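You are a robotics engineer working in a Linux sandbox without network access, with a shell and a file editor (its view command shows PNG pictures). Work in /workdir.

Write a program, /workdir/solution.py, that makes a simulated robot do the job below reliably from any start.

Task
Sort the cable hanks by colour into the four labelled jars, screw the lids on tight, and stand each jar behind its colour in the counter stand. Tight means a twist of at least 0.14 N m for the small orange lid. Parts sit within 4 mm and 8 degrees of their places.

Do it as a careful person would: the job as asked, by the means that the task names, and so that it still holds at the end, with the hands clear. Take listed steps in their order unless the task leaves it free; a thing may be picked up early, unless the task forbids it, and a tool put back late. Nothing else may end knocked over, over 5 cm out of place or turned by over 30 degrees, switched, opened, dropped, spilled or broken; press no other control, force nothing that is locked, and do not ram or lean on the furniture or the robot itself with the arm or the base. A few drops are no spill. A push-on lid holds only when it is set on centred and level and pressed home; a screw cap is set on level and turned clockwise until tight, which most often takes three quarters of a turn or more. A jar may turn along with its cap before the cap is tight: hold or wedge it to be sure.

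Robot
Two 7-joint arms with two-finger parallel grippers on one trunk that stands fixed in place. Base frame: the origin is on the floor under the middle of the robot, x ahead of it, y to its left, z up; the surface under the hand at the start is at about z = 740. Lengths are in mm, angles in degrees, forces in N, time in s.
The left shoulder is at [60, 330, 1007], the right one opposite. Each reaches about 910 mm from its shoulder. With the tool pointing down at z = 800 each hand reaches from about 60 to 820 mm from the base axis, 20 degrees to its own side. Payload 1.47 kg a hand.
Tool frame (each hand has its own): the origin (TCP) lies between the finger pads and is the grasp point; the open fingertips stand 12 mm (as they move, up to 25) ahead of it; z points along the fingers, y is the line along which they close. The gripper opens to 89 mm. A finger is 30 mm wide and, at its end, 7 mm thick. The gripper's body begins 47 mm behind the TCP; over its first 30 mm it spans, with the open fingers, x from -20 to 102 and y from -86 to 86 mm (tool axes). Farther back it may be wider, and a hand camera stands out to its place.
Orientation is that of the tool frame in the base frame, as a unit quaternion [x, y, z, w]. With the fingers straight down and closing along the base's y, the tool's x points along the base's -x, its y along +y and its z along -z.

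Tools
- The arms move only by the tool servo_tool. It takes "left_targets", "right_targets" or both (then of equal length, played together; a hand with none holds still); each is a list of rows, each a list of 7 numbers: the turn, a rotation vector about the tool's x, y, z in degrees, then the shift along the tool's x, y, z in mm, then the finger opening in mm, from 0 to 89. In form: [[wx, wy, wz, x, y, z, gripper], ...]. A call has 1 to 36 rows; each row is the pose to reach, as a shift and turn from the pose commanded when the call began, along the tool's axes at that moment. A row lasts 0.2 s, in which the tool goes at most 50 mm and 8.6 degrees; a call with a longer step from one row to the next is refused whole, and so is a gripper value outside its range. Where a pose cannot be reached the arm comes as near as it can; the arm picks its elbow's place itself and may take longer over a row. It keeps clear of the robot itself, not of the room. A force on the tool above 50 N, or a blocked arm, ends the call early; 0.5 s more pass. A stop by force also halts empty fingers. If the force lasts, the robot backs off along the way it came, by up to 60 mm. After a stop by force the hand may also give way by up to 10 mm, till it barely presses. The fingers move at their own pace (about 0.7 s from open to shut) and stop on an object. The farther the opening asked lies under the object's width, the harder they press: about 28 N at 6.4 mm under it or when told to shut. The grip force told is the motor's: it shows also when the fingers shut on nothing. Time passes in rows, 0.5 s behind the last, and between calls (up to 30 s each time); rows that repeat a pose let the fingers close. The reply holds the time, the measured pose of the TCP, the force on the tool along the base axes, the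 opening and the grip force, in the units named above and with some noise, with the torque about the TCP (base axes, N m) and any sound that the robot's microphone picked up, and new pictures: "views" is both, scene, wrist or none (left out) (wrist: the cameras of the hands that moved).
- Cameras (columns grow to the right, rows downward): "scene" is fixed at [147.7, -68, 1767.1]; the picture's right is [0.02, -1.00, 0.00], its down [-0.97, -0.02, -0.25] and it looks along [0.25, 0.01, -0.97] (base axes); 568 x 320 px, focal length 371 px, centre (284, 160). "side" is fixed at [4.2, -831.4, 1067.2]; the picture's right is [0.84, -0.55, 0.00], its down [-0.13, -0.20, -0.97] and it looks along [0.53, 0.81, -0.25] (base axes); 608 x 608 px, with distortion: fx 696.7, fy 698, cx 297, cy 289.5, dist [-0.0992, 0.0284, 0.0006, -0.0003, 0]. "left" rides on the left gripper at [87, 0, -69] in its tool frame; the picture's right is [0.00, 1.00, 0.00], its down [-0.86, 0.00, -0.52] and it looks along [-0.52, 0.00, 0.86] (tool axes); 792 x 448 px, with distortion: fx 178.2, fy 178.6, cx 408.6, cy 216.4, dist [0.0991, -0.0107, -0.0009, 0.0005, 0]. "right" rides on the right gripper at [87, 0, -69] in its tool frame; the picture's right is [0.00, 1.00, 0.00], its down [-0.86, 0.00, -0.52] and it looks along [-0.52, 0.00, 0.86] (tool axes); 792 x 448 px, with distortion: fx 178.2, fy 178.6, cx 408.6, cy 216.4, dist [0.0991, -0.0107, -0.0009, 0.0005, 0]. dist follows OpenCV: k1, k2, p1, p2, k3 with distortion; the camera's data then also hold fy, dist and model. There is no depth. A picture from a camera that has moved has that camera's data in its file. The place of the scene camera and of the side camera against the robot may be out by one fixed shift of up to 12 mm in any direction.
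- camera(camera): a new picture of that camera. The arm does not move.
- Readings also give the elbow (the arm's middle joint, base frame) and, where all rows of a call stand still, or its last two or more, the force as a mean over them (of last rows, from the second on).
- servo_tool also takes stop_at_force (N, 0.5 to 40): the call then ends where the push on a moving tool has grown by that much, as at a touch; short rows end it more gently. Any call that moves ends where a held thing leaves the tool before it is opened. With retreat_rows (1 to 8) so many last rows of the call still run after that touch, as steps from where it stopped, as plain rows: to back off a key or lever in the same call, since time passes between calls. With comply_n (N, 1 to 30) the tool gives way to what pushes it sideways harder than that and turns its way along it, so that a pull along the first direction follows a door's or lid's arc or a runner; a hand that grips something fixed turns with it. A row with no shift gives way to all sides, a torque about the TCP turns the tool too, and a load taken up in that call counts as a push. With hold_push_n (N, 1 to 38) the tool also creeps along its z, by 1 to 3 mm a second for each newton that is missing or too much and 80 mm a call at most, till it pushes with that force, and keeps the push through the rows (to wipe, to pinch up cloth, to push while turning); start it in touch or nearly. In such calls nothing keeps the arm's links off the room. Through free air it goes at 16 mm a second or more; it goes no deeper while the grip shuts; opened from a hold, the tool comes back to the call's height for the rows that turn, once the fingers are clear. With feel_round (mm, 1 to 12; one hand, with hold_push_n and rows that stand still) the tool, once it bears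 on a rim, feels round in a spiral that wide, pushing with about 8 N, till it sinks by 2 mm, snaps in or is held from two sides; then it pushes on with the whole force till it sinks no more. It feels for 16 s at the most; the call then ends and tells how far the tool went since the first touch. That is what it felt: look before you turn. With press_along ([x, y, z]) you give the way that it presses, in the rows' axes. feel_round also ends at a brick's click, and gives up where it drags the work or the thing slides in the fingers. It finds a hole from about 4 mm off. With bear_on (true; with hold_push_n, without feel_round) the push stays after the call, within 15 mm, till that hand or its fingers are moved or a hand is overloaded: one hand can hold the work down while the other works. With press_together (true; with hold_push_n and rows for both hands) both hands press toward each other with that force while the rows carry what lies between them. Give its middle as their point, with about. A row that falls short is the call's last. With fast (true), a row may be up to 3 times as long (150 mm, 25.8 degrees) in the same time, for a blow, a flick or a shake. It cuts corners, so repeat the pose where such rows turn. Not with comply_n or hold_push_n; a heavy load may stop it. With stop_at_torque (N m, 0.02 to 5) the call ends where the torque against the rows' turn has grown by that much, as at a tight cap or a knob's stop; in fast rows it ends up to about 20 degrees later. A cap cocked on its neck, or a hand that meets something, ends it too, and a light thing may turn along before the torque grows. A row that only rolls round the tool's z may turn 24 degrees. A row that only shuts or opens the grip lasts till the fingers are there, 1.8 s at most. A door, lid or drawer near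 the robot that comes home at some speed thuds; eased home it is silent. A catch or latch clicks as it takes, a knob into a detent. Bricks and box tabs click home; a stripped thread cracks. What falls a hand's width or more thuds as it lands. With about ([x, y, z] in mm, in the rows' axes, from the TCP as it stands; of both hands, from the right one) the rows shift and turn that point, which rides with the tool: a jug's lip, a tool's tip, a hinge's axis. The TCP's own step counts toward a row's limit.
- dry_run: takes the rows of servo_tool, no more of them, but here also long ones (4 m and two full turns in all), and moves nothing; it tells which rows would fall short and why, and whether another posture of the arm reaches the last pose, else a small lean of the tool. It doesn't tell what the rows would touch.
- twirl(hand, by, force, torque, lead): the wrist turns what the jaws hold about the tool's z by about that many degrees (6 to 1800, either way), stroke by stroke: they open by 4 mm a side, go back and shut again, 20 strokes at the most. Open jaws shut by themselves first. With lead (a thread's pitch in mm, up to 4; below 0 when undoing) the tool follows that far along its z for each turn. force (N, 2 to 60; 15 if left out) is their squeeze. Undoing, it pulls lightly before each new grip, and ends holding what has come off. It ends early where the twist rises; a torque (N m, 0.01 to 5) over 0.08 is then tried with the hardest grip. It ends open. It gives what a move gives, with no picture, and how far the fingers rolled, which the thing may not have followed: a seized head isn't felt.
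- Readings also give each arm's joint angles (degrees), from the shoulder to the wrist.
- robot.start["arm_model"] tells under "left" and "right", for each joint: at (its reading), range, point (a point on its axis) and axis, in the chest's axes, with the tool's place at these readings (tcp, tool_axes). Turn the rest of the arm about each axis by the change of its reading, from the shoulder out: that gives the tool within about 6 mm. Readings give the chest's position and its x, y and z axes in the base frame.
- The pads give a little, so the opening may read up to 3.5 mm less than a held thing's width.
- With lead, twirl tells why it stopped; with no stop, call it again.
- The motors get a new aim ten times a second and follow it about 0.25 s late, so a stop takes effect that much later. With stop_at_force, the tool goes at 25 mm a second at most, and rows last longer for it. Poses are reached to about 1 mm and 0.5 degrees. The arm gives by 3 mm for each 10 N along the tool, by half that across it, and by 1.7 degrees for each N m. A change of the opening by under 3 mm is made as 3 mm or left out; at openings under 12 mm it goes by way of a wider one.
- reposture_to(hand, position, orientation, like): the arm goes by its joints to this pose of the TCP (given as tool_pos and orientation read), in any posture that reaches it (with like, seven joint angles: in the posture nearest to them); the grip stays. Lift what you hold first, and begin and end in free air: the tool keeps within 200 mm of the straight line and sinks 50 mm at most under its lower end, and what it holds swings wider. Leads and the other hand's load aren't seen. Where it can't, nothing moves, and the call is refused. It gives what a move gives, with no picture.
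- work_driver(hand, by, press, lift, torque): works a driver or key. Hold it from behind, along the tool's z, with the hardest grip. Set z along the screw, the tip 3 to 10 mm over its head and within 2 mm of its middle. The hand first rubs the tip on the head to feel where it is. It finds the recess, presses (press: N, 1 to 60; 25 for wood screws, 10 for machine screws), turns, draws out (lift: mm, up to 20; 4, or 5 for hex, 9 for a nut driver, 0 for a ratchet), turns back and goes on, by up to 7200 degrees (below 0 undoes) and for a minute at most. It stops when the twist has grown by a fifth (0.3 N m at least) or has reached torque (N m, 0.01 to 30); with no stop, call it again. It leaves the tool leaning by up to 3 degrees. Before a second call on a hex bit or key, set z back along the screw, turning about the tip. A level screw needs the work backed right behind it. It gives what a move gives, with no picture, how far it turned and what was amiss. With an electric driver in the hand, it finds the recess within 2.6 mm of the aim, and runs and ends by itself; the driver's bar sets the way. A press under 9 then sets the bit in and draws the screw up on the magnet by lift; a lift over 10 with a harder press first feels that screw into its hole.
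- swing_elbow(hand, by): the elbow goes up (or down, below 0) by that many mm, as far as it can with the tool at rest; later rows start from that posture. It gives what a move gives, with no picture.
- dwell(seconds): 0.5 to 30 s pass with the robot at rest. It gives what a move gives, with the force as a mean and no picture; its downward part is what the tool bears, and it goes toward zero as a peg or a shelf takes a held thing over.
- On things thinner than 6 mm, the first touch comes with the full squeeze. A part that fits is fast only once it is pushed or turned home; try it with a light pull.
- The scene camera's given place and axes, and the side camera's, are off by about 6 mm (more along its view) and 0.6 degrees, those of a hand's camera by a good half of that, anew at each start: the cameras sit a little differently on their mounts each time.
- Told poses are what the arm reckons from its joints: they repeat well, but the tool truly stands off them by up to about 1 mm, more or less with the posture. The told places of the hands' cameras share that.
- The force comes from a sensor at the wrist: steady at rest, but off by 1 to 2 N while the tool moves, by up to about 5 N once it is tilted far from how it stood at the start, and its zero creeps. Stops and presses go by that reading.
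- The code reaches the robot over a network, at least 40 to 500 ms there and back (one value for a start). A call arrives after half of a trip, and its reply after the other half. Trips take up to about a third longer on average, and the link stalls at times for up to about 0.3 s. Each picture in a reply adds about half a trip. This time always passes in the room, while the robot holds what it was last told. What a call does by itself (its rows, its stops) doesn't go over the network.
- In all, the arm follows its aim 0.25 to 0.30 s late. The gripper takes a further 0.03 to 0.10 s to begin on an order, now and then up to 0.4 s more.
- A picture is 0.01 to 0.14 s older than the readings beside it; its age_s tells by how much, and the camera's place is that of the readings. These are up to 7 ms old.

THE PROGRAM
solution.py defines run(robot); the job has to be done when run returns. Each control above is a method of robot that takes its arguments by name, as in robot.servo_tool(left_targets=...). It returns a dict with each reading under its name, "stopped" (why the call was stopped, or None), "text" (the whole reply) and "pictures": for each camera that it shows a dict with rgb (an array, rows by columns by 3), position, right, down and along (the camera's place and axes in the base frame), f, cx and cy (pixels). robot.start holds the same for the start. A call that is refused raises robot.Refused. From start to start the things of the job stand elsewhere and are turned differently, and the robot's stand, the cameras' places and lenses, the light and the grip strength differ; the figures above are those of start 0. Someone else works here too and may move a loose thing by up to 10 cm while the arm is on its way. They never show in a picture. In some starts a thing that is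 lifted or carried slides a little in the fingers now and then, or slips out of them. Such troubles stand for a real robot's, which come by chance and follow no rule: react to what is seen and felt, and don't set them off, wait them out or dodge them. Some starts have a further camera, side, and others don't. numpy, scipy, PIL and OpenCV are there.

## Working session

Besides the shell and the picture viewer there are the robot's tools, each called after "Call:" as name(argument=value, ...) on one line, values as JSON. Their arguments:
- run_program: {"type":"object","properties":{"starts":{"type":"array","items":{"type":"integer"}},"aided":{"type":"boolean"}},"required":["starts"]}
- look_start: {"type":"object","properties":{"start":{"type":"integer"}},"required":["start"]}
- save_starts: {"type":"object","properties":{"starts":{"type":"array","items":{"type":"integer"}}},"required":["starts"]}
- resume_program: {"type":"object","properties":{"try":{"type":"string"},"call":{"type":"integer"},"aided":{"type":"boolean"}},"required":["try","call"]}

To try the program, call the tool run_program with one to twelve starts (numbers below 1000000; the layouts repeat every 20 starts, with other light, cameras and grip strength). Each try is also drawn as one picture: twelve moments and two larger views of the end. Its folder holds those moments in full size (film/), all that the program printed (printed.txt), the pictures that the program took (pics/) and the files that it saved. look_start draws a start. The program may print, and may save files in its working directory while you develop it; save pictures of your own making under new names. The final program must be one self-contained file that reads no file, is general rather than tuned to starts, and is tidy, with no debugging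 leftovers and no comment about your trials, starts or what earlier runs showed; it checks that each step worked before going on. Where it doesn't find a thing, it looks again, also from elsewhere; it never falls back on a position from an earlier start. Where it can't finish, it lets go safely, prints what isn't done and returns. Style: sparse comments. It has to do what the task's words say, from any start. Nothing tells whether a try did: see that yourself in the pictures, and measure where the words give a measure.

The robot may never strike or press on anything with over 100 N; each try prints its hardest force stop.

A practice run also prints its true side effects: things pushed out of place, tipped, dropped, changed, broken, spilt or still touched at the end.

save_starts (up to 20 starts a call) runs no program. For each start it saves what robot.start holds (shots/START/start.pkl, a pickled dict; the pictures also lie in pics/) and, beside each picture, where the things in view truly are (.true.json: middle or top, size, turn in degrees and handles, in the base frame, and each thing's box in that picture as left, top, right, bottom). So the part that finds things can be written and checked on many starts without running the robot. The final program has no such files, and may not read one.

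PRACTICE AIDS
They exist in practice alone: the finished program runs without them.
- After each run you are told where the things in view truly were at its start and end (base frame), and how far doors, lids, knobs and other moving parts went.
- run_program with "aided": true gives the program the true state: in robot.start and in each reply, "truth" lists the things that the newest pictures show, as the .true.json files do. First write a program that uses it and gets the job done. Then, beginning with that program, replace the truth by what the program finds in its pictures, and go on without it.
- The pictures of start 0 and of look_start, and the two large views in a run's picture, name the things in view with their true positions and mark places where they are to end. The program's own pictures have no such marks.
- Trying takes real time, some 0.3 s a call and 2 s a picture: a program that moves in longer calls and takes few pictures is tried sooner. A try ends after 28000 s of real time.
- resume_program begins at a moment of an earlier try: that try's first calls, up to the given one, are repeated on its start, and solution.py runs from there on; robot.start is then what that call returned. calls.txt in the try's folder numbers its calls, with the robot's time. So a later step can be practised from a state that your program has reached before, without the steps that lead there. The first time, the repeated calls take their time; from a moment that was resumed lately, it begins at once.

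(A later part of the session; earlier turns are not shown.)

```bash
cd /workdir; ls; wc -l src/*.py; cat mk.sh; cat src/p1.py
```

```text
__pycache__
base.py
common.py
ds.py
emu.py
exp1.py
exp2.py
exp3.py
exp4.py
exp5.py
exp6.py
exp7.py
fake.py
k1.py
k10.py
k11.py
k12.py
k13.py
k14.py
k15.py
k16.py
k17.py
k18.py
k19.py
k2.py
k20.py
k21.py
k3.py
k4.py
k5.py
k6.py
k7.py
k8.py
k9.py
kin.py
lg.sh
mk.sh
mounts.pkl
o1.txt
o2.txt
oracle.pkl
pics
runs
s1.py
s10.py
s11.py
s2.py
s3.py
s4.py
s5.py
s6.py
s7.py
s8.py
s9.py
sheet.py
shots
solution.py
src
src_v1
src_v2
start0
sub.py
t1.py
t2.py
t3.py
t4.py
t5.py
t6.py
tv.py
v
vis.py
   45 src/aid.py
   91 src/dbg.py
  416 src/p1.py
  413 src/p2.py
   16 src/p2_oldrim.py
  523 src/p3.py
 1504 total
#!/bin/bash
cd /workdir
if [ "$1" = final ]; then cat src/p1.py src/p2.py src/p3.py > solution.py; else cat src/p1.py src/p2.py src/p3.py src/dbg.py > solution.py; fi
if [ -n "$2" ]; then sed -i "s/^_FAULTS = {}  # FAULTS/_FAULTS = $2/" solution.py; fi
python3 -m py_compile solution.py && wc -l solution.py
"""Sort cable hanks into their jars, screw the lids on and stand the jars in the counter stand.

A pose is (x, y, z, heading, tilt): the hand's camera side faces the heading, and the fingers
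are swung from straight down toward the heading by the tilt.
"""
from contextlib import suppress
from dataclasses import dataclass
from functools import cached_property

import cv2
import numpy as np
from scipy.ndimage import gaussian_filter1d
from scipy.optimize import least_squares, linear_sum_assignment
from scipy.spatial.transform import Rotation

COLOURS = ('white', 'pink', 'green', 'blue')
TABLE, MAT = 740.0, 748.0
HANKS_PER_JAR, HANK_LEVEL = 2, MAT + 16
JAR_RADIUS, JAR_RIM = 27.5, MAT + 140
LID_RADIUS, LID_HEIGHT = 29.5, 16.0
STAND_HALF, STAND_TOP, STAND_FLOOR = np.array([39.0, 155.0]), MAT + 31, MAT + 8
CAPPED_TOP, PLACED_TOP = MAT + 143, STAND_FLOOR + 143
HOLE_RADIUS, HOLES = 28.5, np.array([(0.0, 114), (0, 38), (0, -38), (0, -114)])
MAT_SPAN, BENCH_SPAN = np.array([(-266, -395), (45, 395)]), np.array([(-305, -520), (70, 520)])
SIDE_LIMIT = 645.0
TRAVEL, REST = JAR_RIM + 100, JAR_RIM + 150
CAMERA = np.array([87.0, 0, -69])
HOME_JOINTS = (0, -42, 0, 138, 0, 83, 0)


class Trouble(Exception):
    """A step did not go as intended."""


class OutOfReach(Trouble):
    """No arm has a clear way there."""


class Refusal(Trouble):
    """The robot turned a call down."""


class FellShort(Trouble):
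    """An arm stopped short of its aim in free air."""


def unit(heading):
    angle = np.radians(heading)
    return np.stack([np.cos(angle), np.sin(angle)], -1)


def bearing(vector):
    return np.degrees(np.arctan2(vector[..., 1], vector[..., 0]))


def wrap(angle, around=0.0):
    return (angle - around + 180) % 360 - 180 + around


def length(vector):
    return np.linalg.norm(vector, axis=-1)


def grid(*axes):
    return np.stack(np.meshgrid(*axes, indexing='ij'), -1).reshape(-1, len(axes)).astype(float)


def turned(offsets, angle):
    return offsets @ np.array([unit(angle), unit(angle + 90)])


def lifted(xy, z):
    xy = np.asarray(xy, float)
    return np.stack(np.broadcast_arrays(xy[..., 0], xy[..., 1], z), -1)


def make_pose(xy, z, heading, tilt=0.0):
    xy = np.asarray(xy, float)
    return np.stack(np.broadcast_arrays(xy[..., 0], xy[..., 1], z, heading, tilt), -1)


def at_height(pose, z):
    return make_pose(pose[..., :2], z, pose[..., 3], pose[..., 4])


def pose_distance(first, second):
    apart = first - second
    return np.hypot(length(apart[..., :3]), 3 * length(wrap(apart[..., 3:])))


def looking_down(xy, heading, tilt):
    """A pose from which the hand's camera looks steeply into a jar, past the fingers."""
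    ahead = unit(tilt) @ CAMERA[[0, 2]] + 210 * np.tan(np.radians(np.maximum(tilt - 20, -3)))
    return make_pose(xy - ahead[..., None] * unit(heading), TRAVEL + 15, heading, tilt)


def tool_axes(pose):
    (ch, sh), (ct, st) = np.moveaxis(unit(pose[..., 3]), -1, 0), np.moveaxis(unit(pose[..., 4]), -1, 0)
    columns = [(ch * ct, sh * ct, st), (sh, -ch, 0 * ch), (ch * st, sh * st, -ct)]
    return np.stack([np.stack(column, -1) for column in columns], -1)


def hand_outline(opening):
    """Points on the outside of the gripper and its camera, in the tool frame."""
    tip, knee_y, knee_z = (np.interp(opening, (25, 59, 89), values)
                           for values in ((25, 20, 12), (63, 76, 86), (-45, -55, -70)))
    pad = opening / 2
    finger = [(pad + 7, tip), (pad + 10, tip - 20), (pad + 13, tip - 40),
              ((pad + 13 + knee_y) / 2, (tip - 40 + knee_z) / 2), (knee_y, knee_z)]
    half = [(x, y, z) for x in (-15, 0, 15) for y, z in finger]
    half += [(x, y, z) for x in (-20, 33) for y, z in ((15, -47), (52, -60), (52, -110), (25, -150))]
    half += [(-55, 17, -82), (-55, 17, -120), (60, 12, -95), (77, 15, -77), (100, 15, -65), (110, 15, -85)]
    return np.vstack([half, np.multiply(half, (1, -1, 1))])


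@dataclass(eq=False)
class Hank:
    colour: str
    xy: np.ndarray
    heading: float


@dataclass(eq=False)
class Jar:
    colour: str
    xy: np.ndarray = None
    lid: np.ndarray = None
    hanks: int = 0
    turned: float = 0.0
    tight: bool = False
    placed: bool = False


@dataclass
class Load:
    """A thing in a hand, and the pose in which it was taken."""
    thing: object
    origin: np.ndarray


class World:
    """What is known of the bench. A lid is given by the middle of its top."""

    def __init__(self):
        self.stand, self.angle = None, 0.0
        self.holes, self.jars = {}, {colour: Jar(colour) for colour in COLOURS}
        self.lids, self.hanks = [], []

    def at(self, offsets):
        return self.stand + turned(np.asarray(offsets, float), self.angle)

    def offset(self, points):
        return turned(points[..., :2] - self.stand, -self.angle)

    def floor(self, xy):
        offset = self.offset(xy)
        return MAT if np.all((offset > MAT_SPAN[0] - 25) & (offset < MAT_SPAN[1] + 25)) else TABLE

    def standing(self):
        return [jar for jar in self.jars.values() if jar.xy is not None]

    def posts(self, but=None):
        """Loose things as upright cylinders (x, y, radius, top), leaving out the thing at `but`."""
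        things = [(jar.xy, [(*jar.xy, LID_RADIUS, JAR_RIM if jar.lid is None else jar.lid[2])])
                  for jar in self.standing()]
        things += [(lid[:2], [(*lid[:2], LID_RADIUS, lid[2])]) for lid in self.lids]
        things += [(hank.xy, [(*hank.xy + s * unit(hank.heading), 12, HANK_LEVEL + 4) for s in range(-44, 45, 22)])
                   for hank in self.hanks]
        kept = [post for xy, posts in things if but is None or length(xy - but[:2]) > 10 for post in posts]
        return np.array(kept).reshape(-1, 4)

    def clearance(self, points, posts):
        """Distance from points to the posts, the stand, the board behind it and the room's sides."""
        offset, z = self.offset(points), points[..., 2]
        beside = np.abs(offset) - STAND_HALF
        stand = length(np.maximum(np.concatenate([beside, z[..., None] - STAND_TOP], -1), 0))
        board = np.maximum(75 + 0.3 * (z - MAT) - offset[..., 0], np.abs(offset[..., 1]) - 300)
        gap = np.minimum.reduce([stand, board, SIDE_LIMIT - np.abs(offset[..., 1])])
        for x, y, radius, top in posts:
            out = np.hypot(points[..., 0] - x, points[..., 1] - y) - radius
            gap = np.minimum(gap, np.hypot(np.maximum(out, 0), np.maximum(z - top, 0)))
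        return gap


class Rig:
    """The robot, with its latest readings."""

    def __init__(self, robot):
        self.robot, self.state, self.world = robot, robot.start, World()
        self.arms = [Arm(self, 'left'), Arm(self, 'right')]
        self.arms[0].other, self.arms[1].other = self.arms[::-1]

    def call(self, name, **arguments):
        try:
            self.state = getattr(self.robot, name)(**arguments)
        except self.robot.Refused as refusal:
            raise Refusal(f'{name} refused: {refusal}')
        return self.state['stopped']


class Arm:
    LINK_RADII, HAND_RADII = np.array([70, 70, 70, 70, 70, 65, 60, 52, 42]), np.array([115, 145, 85])
    LINK_MARGIN = 88

    def __init__(self, rig, name):
        self.rig, self.name, self.other = rig, name, None
        self.side = 1 if name == 'left' else -1
        self.opening, self.load, self.shunned = 89.0, None, np.zeros((0, 5))
        model, chest = rig.state['arm_model'][name], np.array(rig.state['chest position'])
        self.zero, self.limits = np.array(model['at']), np.array(model['range'])
        self.limits[[1, 2, 3, 5]] = (-85, 110), (-125, 125), (25, 178), (-70, 150)
        self.points, self.tcp = np.array(model['point']) + chest, np.array(model['tcp']) + chest
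        self.axes = np.array(model['axis']) / length(np.array(model['axis']))[:, None]
        self.frame = np.array(model['tool_axes']).T
        self.shoulder = self.points[0, :2]

    def read(self, key):
        return np.array(self.rig.state[f'{self.name}_{key}'], float)

    @property
    def rotation(self):
        return Rotation.from_quat(self.read('orientation')).as_matrix()

    @property
    def pose(self):
        position, axes = self.read('tool_pos'), self.rotation
        heading = wrap(bearing(axes[:, 1]) + 90, self.radial(position))
        return np.array([*position, heading, np.degrees(np.arctan2(axes[:2, 2] @ unit(heading), -axes[2, 2]))])

    def radial(self, place):
        return bearing(place[..., :2] - self.shoulder)

    def chain(self, joints):
        """Tool position and axes, and each joint's point and axis, for rows of joint angles."""
        turn, shift = np.tile(np.eye(3), (len(joints), 1, 1)), np.zeros((len(joints), 3))
        points, axes = [], []
        for point, axis, angle in zip(self.points, self.axes, (joints - self.zero).T):
            points.append(turn @ point + shift)
            axes.append(turn @ axis)
            turn = turn @ Rotation.from_rotvec(np.outer(angle, axis), degrees=True).as_matrix()
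            shift = points[-1] - turn @ point
        return turn @ self.tcp + shift, turn @ self.frame, np.stack(points, 1), np.stack(axes, 1)

    def follow(self, joints, poses, rounds=3):
        """The joint angles that the servo reaches next, its miss, and points along the links."""
        wanted = tool_axes(poses)
        for _ in range(rounds):
            tcp, frame, points, axes = self.chain(joints)
            spin = Rotation.from_matrix(wanted @ frame.transpose(0, 2, 1)).as_rotvec()
            error = np.hstack([poses[:, :3] - tcp, 200 * spin])
            jacobian = np.concatenate([np.cross(axes, tcp[:, None] - points), 200 * axes], 2)
            normal = jacobian.transpose(0, 2, 1) @ jacobian + 25 * np.eye(6)
            step = (jacobian @ np.linalg.solve(normal, error[..., None]))[..., 0]
            joints = joints + np.degrees(step / np.maximum(1, np.abs(step).max(1, keepdims=True) / 0.4))
        return joints, length(error), self.links(points)

    @staticmethod
    def links(points):
        shoulder, upper, elbow, wrist, flange = (points[:, i] for i in (1, 2, 3, 5, 6))
        return np.stack([*np.linspace(shoulder, upper, 4), *np.linspace(elbow, wrist, 4), flange], 1)

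    def spheres(self, with_hand=True):
        tcp, frame, points, _ = self.chain(self.read('joint angles')[None])
        hand = tcp + np.array([(0, 0, -10), (0, 0, -75), (90, 0, -80)]) @ frame[0].T
        return np.vstack([self.links(points)[0], hand[:3 * with_hand]])

    def rate(self, paths, opening, but=None, others=None):
        """Scores paths by their room to obstacles and joint limits (-inf: unfit); gives the links at their ends."""
        world, outline, count = self.rig.world, hand_outline(opening), len(paths)
        posts = world.posts(but)
        bases = [(*arm.shoulder, 65, arm.points[0, 2] + 60) for arm in (self, self.other)]
        others = self.other.spheres() if others is None else others
        others = np.broadcast_to(others, (count, *others.shape[-2:]))
        radii = np.r_[self.LINK_RADII, np.zeros(len(outline))]
        sizes = np.tile(np.r_[self.LINK_RADII, self.HAND_RADII][:others.shape[1]], (len(radii), 1))
        sizes[:9, :9] += self.LINK_MARGIN
        joints, links = np.tile(self.read('joint angles'), (count, 1)), np.zeros((count, 9, 3))
        paths, live = np.concatenate([np.tile(self.pose, (count, 1, 1)), paths], 1), np.arange(count)
        room, slack, (effort, mishaps) = np.full(count, 25.0), np.full(count, 35.0), np.zeros((2, count))
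        for leg in range(1, paths.shape[1]):
            first, change = paths[:, leg - 1], paths[:, leg] - paths[:, leg - 1]
            span = np.maximum(length(change[:, :3]) / 50, length(change[:, 3:]) / 12)
            effort += span
            for part in np.linspace(0, 1, int(span.max()) + 2)[1:]:
                if not len(live):
                    break
                poses = first[live] + part * change[live]
                joints[live], miss, links[live] = self.follow(joints[live], poses)
                hand = poses[:, None, :3] + outline @ tool_axes(poses).transpose(0, 2, 1)
                body = np.concatenate([links[live], hand], 1)
                gap = world.clearance(body, posts)
                gap = np.minimum(gap, (length(body[:, :, None] - others[live, None]) - sizes).min(2))
                gap[:, 6:] = np.minimum(gap[:, 6:], world.clearance(body[:, 6:], bases))
                gap = np.minimum(gap - radii, 10 * (body[..., 2] - radii - TABLE + 1))
                inside = np.minimum(joints[live] - self.limits[:, 0], self.limits[:, 1] - joints[live]).min(1)
                room[live] = np.minimum(room[live], gap.min(1))
                slack[live] = np.minimum(slack[live], np.where(miss < 3, inside, 0))
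                mishaps[live] = np.maximum(mishaps[live], (pose_distance(poses[:, None], self.shunned) < 35).sum(1))
                live = live[(room[live] > 2) & (slack[live] > 5)]
        scores = np.full(count, -np.inf)
        scores[live] = np.log((room[live] - 1.5) / 23.5 * slack[live] / 35)
        return scores - effort / 60 - 2.5 * mishaps - (joints[:, 2] / 90) ** 2, links

    def routes(self, goals, height=TRAVEL):
        """Paths that rise, swing round the shoulder and go down to each list of goals."""
        goals = np.array(goals, float)
        goals[..., 3] += (wrap(goals[:, 0, 3], self.radial(goals[:, 0])) - goals[:, 0, 3])[:, None]
        start = self.pose
        up = np.tile(at_height(start, max(start[2], height)), (len(goals), 1))
        over = at_height(goals[:, 0], np.maximum(goals[:, 0, 2], height))
        middle = (up + over) / 2
        reach = (length(up[:, :2] - self.shoulder) + length(over[:, :2] - self.shoulder)) / 2
        middle[:, :2] = self.shoulder + reach[:, None] * unit((self.radial(up) + self.radial(over)) / 2)
        return np.concatenate([np.stack([up, middle, over], 1), goals], 1)

    def plan(self, goals, opening, but=None, height=TRAVEL, cost=0.0, others=None):
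        """The best of several lists of goals, as (score, index, path)."""
        paths = self.routes(goals, height)
        scores = self.rate(paths, opening, but, others)[0] - cost
        best = int(np.argmax(scores))
        return scores[best], best, paths[best]

    def servo(self, rows, **options):
        return self.rig.call('servo_tool', **{f'{self.name}_targets': np.asarray(rows, float).tolist()}, **options)

    def rows(self, poses):
        axes = self.rotation
        turns = Rotation.from_matrix(axes.T @ tool_axes(poses)).as_rotvec(degrees=True)
        shifts = (poses[:, :3] - self.read('tool_pos')) @ axes
        return np.c_[turns, shifts, np.full(len(poses), self.opening)]

    def go(self, *path, opening=None, step=45.0, touch=None):
        """Moves through poses. With `touch` it ends where it meets that force, and tells whether it did."""
        if opening is not None:
            self.opening = opening
        poses = [self.pose]
        for goal in path:
            change = goal - poses[-1]
            rows = max(length(change[:3]) / step, length(change[3:]) / 7.5)
            if rows > 0.1 or goal is path[-1]:
                poses += list(np.linspace(poses[-1], goal, int(rows) + 2)[1:])
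        for first in range(1, len(poses), 36):
            part = np.array(poses[first:first + 36])
            stopped = self.servo(self.rows(part), **({'stop_at_force': touch} if touch else {}))
            self.check_load()
            if stopped and touch:
                return True
            miss = self.pose - part[-1]
            if stopped or length(miss[:3]) > 8 or max(abs(wrap(miss[3])), abs(miss[4])) > 4:
                self.shun()
                raise Trouble(stopped) if stopped else FellShort(f'the {self.name} arm fell short')
        return False

    def shun(self):
        self.shunned = np.vstack([self.shunned, self.pose])

    def lower(self, pose, leeway):
        """Goes down gently to a pose, where nothing should be in the way."""
        if self.go(pose, touch=6, step=5) and self.pose[2] > pose[2] + leeway:
            self.shun()
            raise Trouble(f'the {self.name} hand met something on its way down')

    def check_load(self):
        if self.load and self.read('gripper_width') < 8:
            self.load = None
            raise Trouble(f'something slipped out of the {self.name} hand')

    def settle(self, pose):
        """Goes to a pose in free air, and corrects what a contact before it has left."""
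        self.go(pose)
        if length(self.pose[:3] - pose[:3]) > 0.8:
            self.go(pose)

    def fingers(self, opening):
        self.opening = opening
        self.servo([[0, 0, 0, 0, 0, 0, opening]])
        return float(self.read('gripper_width'))

    def feel(self, **options):
        """Force and torque at rest."""
        self.servo([[0, 0, 0, 0, 0, 0, self.opening]] * 3, **options)
        return np.array([self.read('force'), self.read('ft_torque')])

    def rest_pose(self):
        x, y = self.rig.world.stand
        return make_pose((max(330, x - 220), y + self.side * 490), REST, 0.0)

    def rest_joints(self):
        return self.follow(np.array([HOME_JOINTS], float), self.rest_pose()[None], 25)[0][0]

    def unwind(self):
        """Goes to the rest pose by the joints, into the plain elbow-up posture."""
        goal = self.rest_pose()
        stopped = self.rig.call('reposture_to', hand=self.name, position=goal[:3].tolist(),
                                orientation=Rotation.from_matrix(tool_axes(goal)).as_quat().tolist(),
                                like=self.rest_joints().tolist())
        self.check_load()
        if stopped:
            raise Trouble(stopped)

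    def resting(self):
        return pose_distance(self.pose, self.rest_pose()) < 15

    def rest(self):
        if self.resting():
            return
        if self.pose[2] < REST - 5:
            with suppress(FellShort):
                self.go(at_height(self.pose, REST))
        try:
            self.unwind()
        except Refusal:
            score, _, path = self.plan([[self.rest_pose()]], 70, self.pose, REST, others=self.other.spheres(False))
            with suppress(FellShort):
                self.go(*(path if np.isfinite(score) else path[:2]))
            self.unwind()
```

```bash
cd /workdir; cat src/p2.py
```

```text
RING = lifted(unit(np.arange(0.0, 360, 5)), 0)
CABLE_CHROMA = np.array([(-0.01, -0.02), (0.16, 0.04), (-0.24, -0.09), (-0.06, 0.12)])


class View:
    """A picture with its camera, and the maps that the searches use. The mat's grey is scaled to 60."""

    def __init__(self, picture, mount=np.zeros(6), grey=60.0):
        self.picture = picture
        self.remount(mount)
        self.rgb = (picture['rgb'] * (60 / grey)).astype(np.float32)
        red, green, blue = cv2.split(self.rgb)
        self.red, self.seen = red, np.ones_like(red)
        self.glow = red - 1.1 * np.maximum(green, blue) - np.maximum(blue - green, 0)
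        self.orange = np.clip(10 * self.glow / (red + 30) - 1, 0, 1)
        self.pale_orange = np.clip(20 * self.glow / (red + 30) - 0.5, 0, 1)

    @cached_property
    def chroma(self):
        red, green, blue = cv2.split(np.log(cv2.GaussianBlur(self.rgb, (0, 0), 0.7) + 1))
        return np.dstack([red - green, blue - green])

    @cached_property
    def tints(self):
        """For each pixel, which of the four colours it shows."""
        light, vivid = self.rgb.max(2), length(self.chroma) > 0.09
        hues = [vivid & (light > 45) & (np.abs(wrap(bearing(self.chroma) - hue)) < 33) for hue in (25, 197, 113)]
        return np.dstack([~vivid & (light > 100), *hues]).astype(np.float32)

    @cached_property
    def cable(self):
        return self.tints.max(2) * (self.rgb.max(2) > 85)

    def remount(self, mount):
        """Corrects the camera's told place by a shift and a turn along its own axes."""
        axes = np.array([self.picture[key] for key in ('right', 'down', 'along')], float)
        self.position = self.picture['position'] + mount[:3] @ axes
        self.axes = Rotation.from_rotvec(mount[3:], degrees=True).as_matrix() @ axes

    def project(self, points):
        lens = self.picture
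        x, y, z = np.moveaxis((points - self.position) @ self.axes.T, -1, 0)
        x, y = x / np.maximum(z, 1), y / np.maximum(z, 1)
        k1, k2, p1, p2, k3 = lens.get('dist', np.zeros(5))
        r = np.minimum(x * x + y * y, 6)
        radial = 1 + r * (k1 + r * (k2 + r * k3))
        x, y = x * radial + p2 * r + 2 * x * (p1 * y + p2 * x), y * radial + p1 * r + 2 * y * (p1 * y + p2 * x)
        pixels = np.stack([lens['cx'] + lens['f'] * x, lens['cy'] + lens.get('fy', lens['f']) * y], -1)
        return np.where(z[..., None] > 1, np.clip(pixels, -5000, 5000), -5000)

    def sample(self, image, points, outside=0.0):
        pixels = self.project(points).astype(np.float32).reshape(-1, points.shape[-2], 2)
        values = cv2.remap(image, pixels, None, cv2.INTER_LINEAR, borderValue=outside)
        return values.reshape(points.shape[:-1] + image.shape[2:])

    def hide(self, points):
        """Marks what lies behind a convex thing as unseen."""
        points = points[(points - self.position) @ self.axes[2] > 10]
        if len(points):
            cv2.fillConvexPoly(self.seen, cv2.convexHull(self.project(points).astype(np.int32)), 0)

    def pixel_size(self, point):
        return length(point - self.position) / self.picture['f']


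def field(low, high, step):
    return np.stack(np.meshgrid(*map(np.arange, low, high, (step, step)), indexing='ij'), -1).astype(float)


def square(centre, reach, step):
    return field(centre[:2] - reach, centre[:2] + reach + step / 2, step)


def fuse(views, name, points):
    """One of the views' maps at the points, with more weight on the nearer views."""
    weights = [view.sample(view.seen, points) * (300 / length(points - view.position)) ** 3 for view in views]
    total = sum(weight.T * view.sample(getattr(view, name), points).T for view, weight in zip(views, weights))
    return (total / np.maximum(sum(weights), 0.2).T).T


def match(image, inside, outside):
    return cv2.filter2D(image, -1, inside / inside.sum() - outside / outside.sum(), borderType=cv2.BORDER_CONSTANT)


def peaks(score, cells, least, spacing):
    """Indices of the score's peaks, best first."""
    score, found = score.copy(), []
    while score.max() > least:
        found.append(np.unravel_index(score.argmax(), score.shape))
        score[length(cells - cells[found[-1]]) < spacing] = least
    return found


def fit_circle(view, image, centre, radius, depth=0.0, spread=(0.01, 0.01), reach=9.0):
    """Fits the outline of a short cylinder, bright in the image, whose top lies near the centre.

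    Its height and tilt may differ by the spread. Gives its top, its axis and the share of the outline that fits.
    """
    centre, frame, total = np.array(centre, float), np.eye(3), np.zeros(6)
    stiffness = 1 / np.array([50, 50, spread[0], spread[1], spread[1], 0.15]) ** 2
    pixel = view.pixel_size(centre)
    for reach in (reach, 4, 2.5):
        axis, normals = frame[2], RING @ frame
        edge = radius * normals - depth * np.outer(normals @ (view.position - centre) > radius, axis)
        steps = np.arange(-reach - 2 * pixel, reach + 2 * pixel, pixel / 6)
        profiles = view.sample(image, centre + edge[:, None] + steps[:, None] * normals[:, None], np.nan)
        fall = np.nan_to_num(-6 * gaussian_filter1d(profiles, 3, order=1))[:, 12:-12]
        offsets, sharp = steps[12 + fall.argmax(1)], fall.max(1) > 8
        rays = centre + edge - view.position
        across = normals - np.outer((normals * rays).sum(1) / (rays @ axis), axis)
        rows = np.c_[across, np.radians(np.cross(edge, across))[:, :2], np.ones(len(edge))]
        noise, change = 0.4 * pixel * length(across), np.zeros(6)
        for slack in (8, 4, 2, 1.4, 1, 1):
            weights = sharp / (1 + ((offsets - rows @ change) / noise / slack) ** 2) ** 2 / noise ** 2 / 8
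            change = np.linalg.solve(rows.T * weights @ rows + np.diag(stiffness),
                                     rows.T * weights @ offsets - stiffness * total)
        total[:5] += change[:5]
        centre += change[:3]
        frame = Rotation.from_rotvec([*change[3:5], 0], degrees=True).apply(frame)
    return centre, frame[2], np.mean(sharp & (np.abs(offsets - rows @ change) < 1.5 * noise))


def fit_lid(view, top, **options):
    return fit_circle(view, view.glow, top, LID_RADIUS, LID_HEIGHT, **options)


def fit_hole(view, top, **options):
    return fit_circle(view, -view.red, top, HOLE_RADIUS, **options)


def find_stand(views):
    """The stand's rough middle and angle, and how well it matches."""
    cells = field((250, -500), (950, 500), 4)
    orange, options = fuse(views, 'orange', lifted(cells, STAND_TOP)), []
    for angle in np.arange(-30.0, 31, 3):
        local = turned(square(np.zeros(2), 180, 4), -angle)
        beside, hole = (np.abs(local) - STAND_HALF).max(-1), length(local[..., None, :] - HOLES).min(-1)
        score = match(orange, (beside < 0) & (hole > HOLE_RADIUS), (hole < 18) | (np.abs(beside - 15) < 9))
        options.append((cells[np.unravel_index(score.argmax(), score.shape)], angle, score.max()))
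    return max(options, key=lambda option: option[2])


def find_lids(views, cells, height):
    """Tops of the lids at about this height."""
    orange, distance = fuse(views, 'pale_orange', lifted(cells, height)), length(square(np.zeros(2), 44, 2))
    disc, halo = distance < 25, np.abs(distance - 39) < 5
    score = match(orange, disc, halo) * (cv2.filter2D(orange, -1, disc / disc.sum()) > 0.6)
    lids = []
    for index in peaks(score, cells, 0.2, 45):
        fits = [fit_lid(view, lifted(cells[index], height), spread=(6, 3)) for view in views]
        tops = [top for top, _, share in fits if share > 0.45 and abs(top[2] - height) < 16]
        if len(tops) > 1:
            lids.append(np.median(tops, 0))
    return lids


def rim_score(view, cells):
    """How clearly a jar's rim and thread show as rings over each cell, and how much of them is seen."""
    light, size = np.log(cv2.GaussianBlur(view.rgb.mean(2), (0, 0), 0.6) + 10), cells.shape[:2]
    light[view.seen < 1] = np.nan
    score, count, local = np.zeros(size), np.zeros(size), square(np.zeros(2), 32, 1)
    for radius, height in ((24.9, JAR_RIM - 1), (26.3, JAR_RIM - 7.5)):
        flat = view.sample(light, lifted(cells, height), np.nan)
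        slopes = np.dstack(np.gradient(cv2.GaussianBlur(flat, (5, 5), 0.7)))
        edges = np.nan_to_num(unit(2 * bearing(slopes)) / (1 + 0.015 ** 2 / (length(slopes)[..., None] ** 2 + 1e-9)))
        band = np.exp(-((length(local) - radius) / 2) ** 2)
        for edge, across in zip(cv2.split(edges), cv2.split(unit(2 * bearing(local)))):
            score += cv2.filter2D(edge, -1, across * band / band.sum(), borderType=cv2.BORDER_CONSTANT) / 4
        flat = np.pad(flat, 30, constant_values=np.nan)
        for way in unit(np.arange(0, 360, 7.5)):
            shifts = np.round(30 + np.outer(radius + np.array([-2.2, 0, 2.2]), way)).astype(int)
            inner, ring, outer = (flat[i:i + size[0], j:j + size[1]] for i, j in shifts)
            ridge = np.clip(np.minimum(ring - outer, ring - inner + 0.03) / 0.08, -0.3, 1)
            score += np.nan_to_num(ridge) / 192
            count += np.isfinite(ridge) / 96
    return cv2.GaussianBlur(score, (0, 0), 0.7), count


def find_rims(views, cells, least):
    """Middles of the open jars, best first. The cells are a millimetre apart."""
    total, weights = np.zeros(cells.shape[:2]), np.zeros(cells.shape[:2])
    for view in views:
        slope = length(cells - view.position[:2]) / (view.position[2] - JAR_RIM)
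        near = np.ix_((slope < 1.3).any(1), (slope < 1.3).any(0))
        if min(near[0].size, near[1].size) > 5:
            score, count = rim_score(view, cells[near])
            weight = np.exp(-slope[near] ** 2) * count ** 2
            total[near] += weight * score
            weights[near] += weight
    score, rims = total / np.maximum(weights, 0.5), []
    for index in peaks(score, cells, least, 50):
        weight = np.maximum(score - 0.7 * score[index], 0) * (length(cells - cells[index]) < 4)
        rims.append(np.tensordot(weight, cells, 2) / weight.sum())
    return rims


def band_votes(view, xy, others):
    """How much of each colour the near side of a jar's label shows."""
    toward = view.position[:2] - xy
    around = xy + JAR_RADIUS * unit(bearing(toward) + np.arange(-60, 61, 4))
    points = lifted(around, MAT + np.arange(38.0, 62, 2)[:, None])
    rays = view.position - points
    clear = view.sample(view.seen, points)
    for other in others:
        part = np.clip(((other - points[..., :2]) * rays[..., :2]).sum(-1) / length(rays[..., :2]) ** 2,
                       0, (CAPPED_TOP - points[..., 2]) / rays[..., 2])
        clear *= length(points[..., :2] + part[..., None] * rays[..., :2] - other) > LID_RADIUS
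    facing = np.clip((length(toward) - 45) / 60, 0, 1) * (250 / length(rays[0, 0])) ** 2
    return facing * (view.sample(view.tints, points) * clear[..., None]).mean((0, 1))


def assign(votes):
    """Gives each row of votes a colour of its own."""
    votes = np.reshape(votes, (-1, len(COLOURS)))
    rows, columns = linear_sum_assignment(votes / (votes.sum(1, keepdims=True) + 0.05), maximize=True)
    return {COLOURS[column]: row for row, column in zip(rows, columns)}


def find_hanks(views, cells):
    """Hanks that lie on the cells, which are 2 mm apart."""
    cable, angles, scores = fuse(views, 'cable', lifted(cells, HANK_LEVEL)), np.arange(0.0, 180, 10), []
    for angle in angles:
        along, across = np.moveaxis(np.abs(turned(square(np.zeros(2), 58, 2), -angle)), -1, 0)
        scores.append(match(cable, (along < 52) & (across < 9), (along < 48) & (np.abs(across - 23) < 5)))
    hanks = []
    for index in peaks(np.max(scores, 0), cells, 0.33, 12):
        hank = fit_hank(views, cells[index], angles[np.argmax([score[index] for score in scores])])
        if hank and not any(np.all(np.abs(turned(hank.xy - other.xy, -other.heading)) < (45, 12)) for other in hanks):
            hanks.append(hank)
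    return hanks


def fit_hank(views, xy, heading):
    """The hank whose orange tie is near this place, if there is one."""
    local, spots, weights = field((-28, -16), (29, 17), 1), [], []
    points = lifted(xy + turned(local, heading), HANK_LEVEL + 4)
    for view in views:
        tie = cv2.GaussianBlur(view.sample(np.maximum(view.glow, 0), points), (0, 0), 1.5)
        peak = np.unravel_index(tie.argmax(), tie.shape)
        weight = np.maximum(tie - tie[peak] / 2, 0) * (length(local - local[peak]) < 14)
        pixel = view.pixel_size(points[peak])
        if tie[peak] > 12 and (weight > 0).sum() < 260 and pixel < 3 and view.sample(view.seen, points)[peak] > 0.9:
            spots.append(np.tensordot(weight, points, 2)[:2] / weight.sum())
            weights.append((tie[peak] / pixel) ** 3)
    if not spots:
        return None
    xy, local = np.average(spots, 0, weights), field((-56, -16), (57, 17), 1)
    points = lifted(xy + turned(local, heading), HANK_LEVEL)
    along, across = np.moveaxis(local, -1, 0)
    cable = fuse(views, 'cable', points)
    if min(cable[:50].mean(), cable[-50:].mean()) < 0.1:
        return None
    heading += np.degrees((cable * along * across).sum() / (cable * along ** 2).sum())
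    chroma = np.vstack([view.sample(view.chroma, points)[
        (view.sample(view.cable * view.seen * (view.picture['rgb'].max(2) < 248), points) > 0.8) & (np.abs(along) > 10)]
        for view in views if view.pixel_size(points[0, 0]) < 3.2])
    if len(chroma) > 30:
        return Hank(COLOURS[np.argmin(length(CABLE_CHROMA - np.median(chroma, 0)))], xy, heading)
    return None


class Eyes:
    """Keeps the world up to date from the hands' cameras."""

    def __init__(self, rig):
        self.rig, self.world = rig, rig.world
        self.mounts = {arm: np.zeros(6) for arm in rig.arms}
        self.greys = dict.fromkeys(rig.arms, 60.0)

    def shoot(self, arm):
        """A picture, with the points of the hand that block it."""
        outline = hand_outline(max(arm.read('gripper_width'), 40))
        outline = np.vstack([outline[(outline[:, 0] < 20) & (outline[:, 2] > -75)] + (4, 0, 2),
                             grid((33,), (-60, 60), (-55,)), grid((32,), (-32, 32), (25,))[:2 * bool(arm.load)]])
        picture = self.rig.robot.camera(camera=arm.name)['pictures'][arm.name]
        return arm, picture, arm.read('tool_pos') + outline @ arm.rotation.T

    def develop(self, arm, picture, hand):
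        view = View(picture, self.mounts[arm], self.greys[arm])
        view.hide(hand)
        return view

    def look(self, arm):
        return self.develop(*self.shoot(arm))

    def orient(self, pictures):
        self.world.stand, self.world.angle, score = find_stand([View(picture) for picture in pictures])
        return score > 0.35

    def calibrate(self, shots):
        """Finds each camera's colour cast and true mount, from the mat, the holes and the lids."""
        world = self.world
        views = [self.develop(*shot) for shot in shots]
        world.stand, world.angle, _ = find_stand(views)
        mat = lifted(world.at(grid(np.arange(-240, -50, 8), np.arange(-260, 261, 8))), MAT)
        owners = [self.rig.arms.index(shot[0]) for shot in shots]
        for index, arm in enumerate(self.rig.arms):
            greys = [view.sample(view.rgb, mat)[view.sample(view.seen, mat) > 0.9]
                     for view, owner in zip(views, owners) if owner == index]
            self.greys[arm] = self.greys[arm] / 60 * np.median(np.vstack(greys), 0)
        views = [self.develop(*shot) for shot in shots]
        lids = np.reshape(self.loose_lids(views), (-1, 3))[:, :2]
        state = np.r_[np.zeros(16), world.stand, world.angle, lids.ravel()]
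        spread = np.r_[(4, 4, 6, 0.35, 0.35, 0.35) * 2, np.ones(4)]

        def marks(x):
            return np.vstack([lifted(x[16:18] + turned(HOLES, x[18]), STAND_TOP),
                              lifted(x[19:].reshape(-1, 2), MAT + LID_HEIGHT)])

        def errors(x, sights):
            misses = [x[:16] / spread, (x[16:] - state[16:]) / 50]
            for view, owner, good, pixels in sights:
                view.remount(x[6 * owner:6 * owner + 6])
                points = marks(x) + lifted(x[12 + 2 * owner:14 + 2 * owner], 0)
                misses.append((view.project(points) - pixels)[good].ravel() / 0.3)
            return np.concatenate(misses)

        for reach in (13, 6):
            sights = []
            for view, owner in zip(views, owners):
                view.remount(state[6 * owner:6 * owner + 6])
                tops, _, shares = zip(*[(fit_hole if index < len(HOLES) else fit_lid)(view, mark, reach=reach)
                                        for index, mark in enumerate(marks(state))])
                sights.append((view, owner, np.array(shares) > 0.7, view.project(np.array(tops))))
            state = least_squares(errors, state, loss='soft_l1', f_scale=2, args=(sights,)).x
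        self.mounts = dict(zip(self.rig.arms, state[:12].reshape(2, 6)))
        world.stand, world.angle = state[16:18], state[18]

    def bench(self, step):
        corners = self.world.at(grid(*BENCH_SPAN.T))
        return field(corners.min(0), corners.max(0), step)

    def loose_lids(self, views):
        return [lid for lid in find_lids(views, self.bench(2), MAT + LID_HEIGHT)
                if np.any(np.abs(self.world.offset(lid)) > STAND_HALF)]

    def read_stand(self, views):
        """Finds the hole behind each colour's label."""
        world, votes = self.world, []
        for hole in HOLES:
            face = world.at(hole + grid((-STAND_HALF[0],), np.arange(-24, 25, 2)))
            face = lifted(face, STAND_TOP - np.arange(3.0, 24, 2)[:, None])
            votes.append(fuse([v for v in views if world.offset(v.position)[0] < -140], 'tints', face).mean((0, 1)))
        names = assign(votes)
        if sum(np.argmax(votes, 0)[COLOURS.index(colour)] == row and votes[row][COLOURS.index(colour)] > 0.04
               for colour, row in names.items()) >= len(COLOURS) - 1:
            world.holes = {colour: HOLES[row] for colour, row in names.items()}

    def take_stock(self, shots):
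        """Finds all things anew."""
        world = self.world
        if not world.holes:
            self.calibrate(shots)
        views = [self.develop(*shot) for shot in shots]
        if not world.holes:
            self.read_stand(views)
        shifts = [top[:2] - hole for hole in world.at(HOLES) for view in views
                  for top, _, share in [fit_hole(view, lifted(hole, STAND_TOP))] if share > 0.75]
        if len(shifts) > 2:
            world.stand = world.stand + np.median(shifts, 0)
        spots = [(lid[:2], lid) for lid in find_lids(views, self.bench(2), CAPPED_TOP + 5)]
        spots += [(rim, None) for rim in find_rims(views, self.bench(1), 0.2)
                  if all(length(rim - xy) > 50 for xy, _ in spots)]
        spots = spots[:len(COLOURS)]
        votes = [sum(band_votes(view, xy, [other for other, _ in spots if other is not xy]) for view in views)
                 + [jar.xy is not None and length(jar.xy - xy) < 12 for jar in world.jars.values()]
                 for xy, _ in spots]
        names = assign(votes)
        for colour, jar in world.jars.items():
            jar.xy, jar.lid = spots[names[colour]] if colour in names else (None, None)
            jar.placed = (jar.lid is not None and colour in world.holes and abs(jar.lid[2] - PLACED_TOP) < 11
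                          and length(world.offset(jar.lid) - world.holes[colour]) < 6)
        for view in views:
            self.hide_jars(view)
        world.lids = self.loose_lids(views)
        world.hanks = find_hanks(views, self.bench(2))

    def hide_jars(self, view):
        for jar in self.world.standing():
            view.hide(np.vstack([lifted(jar.xy, z) + LID_RADIUS * RING for z in (MAT, CAPPED_TOP)]))

    def see_hank(self, arm, hank):
        """Checks that a hank still lies where it did, and refines its place."""
        view = self.look(arm)
        self.hide_jars(view)
        for found in find_hanks([view], square(hank.xy, 80, 2)):
            turn = wrap(2 * (found.heading - hank.heading)) / 2
            if found.colour == hank.colour and length(found.xy - hank.xy) < 16 and abs(turn) < 10:
                hank.xy, hank.heading = found.xy, hank.heading + turn
                return
        raise Trouble(f'the {hank.colour} hank has moved')

    def see_lid(self, arm, top):
        """The top and the axis of the lid that is expected here. In the hand it may have slid down."""
        view, slides = self.look(arm), np.array((0, 8, 16) if arm.load else (0,))
        fits = [fit_lid(view, top - (0, 0, slide), spread=(5, 5), reach=12) for slide in slides]
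        top, axis, share = fits[np.argmax([fit[2] for fit in fits] - slides / 100)]
        if share < (0.22 if arm.load else 0.4):
            raise Trouble('the lid is not where it was')
        return top, axis

    def see_jar(self, arm, jar):
        """Checks that a jar still stands where it did, and refines its place."""
        view = self.look(arm)
        if jar.lid is None:
            found = find_rims([view], square(jar.xy, 50, 1), 0.25)
        else:
            found = [top[:2] for top, _, share in [fit_lid(view, lifted(jar.xy, jar.lid[2]))] if share > 0.4]
        if not found or length(found[0] - jar.xy) > 12:
            raise Trouble(f'the {jar.colour} jar has moved')
        jar.xy = found[0]
```

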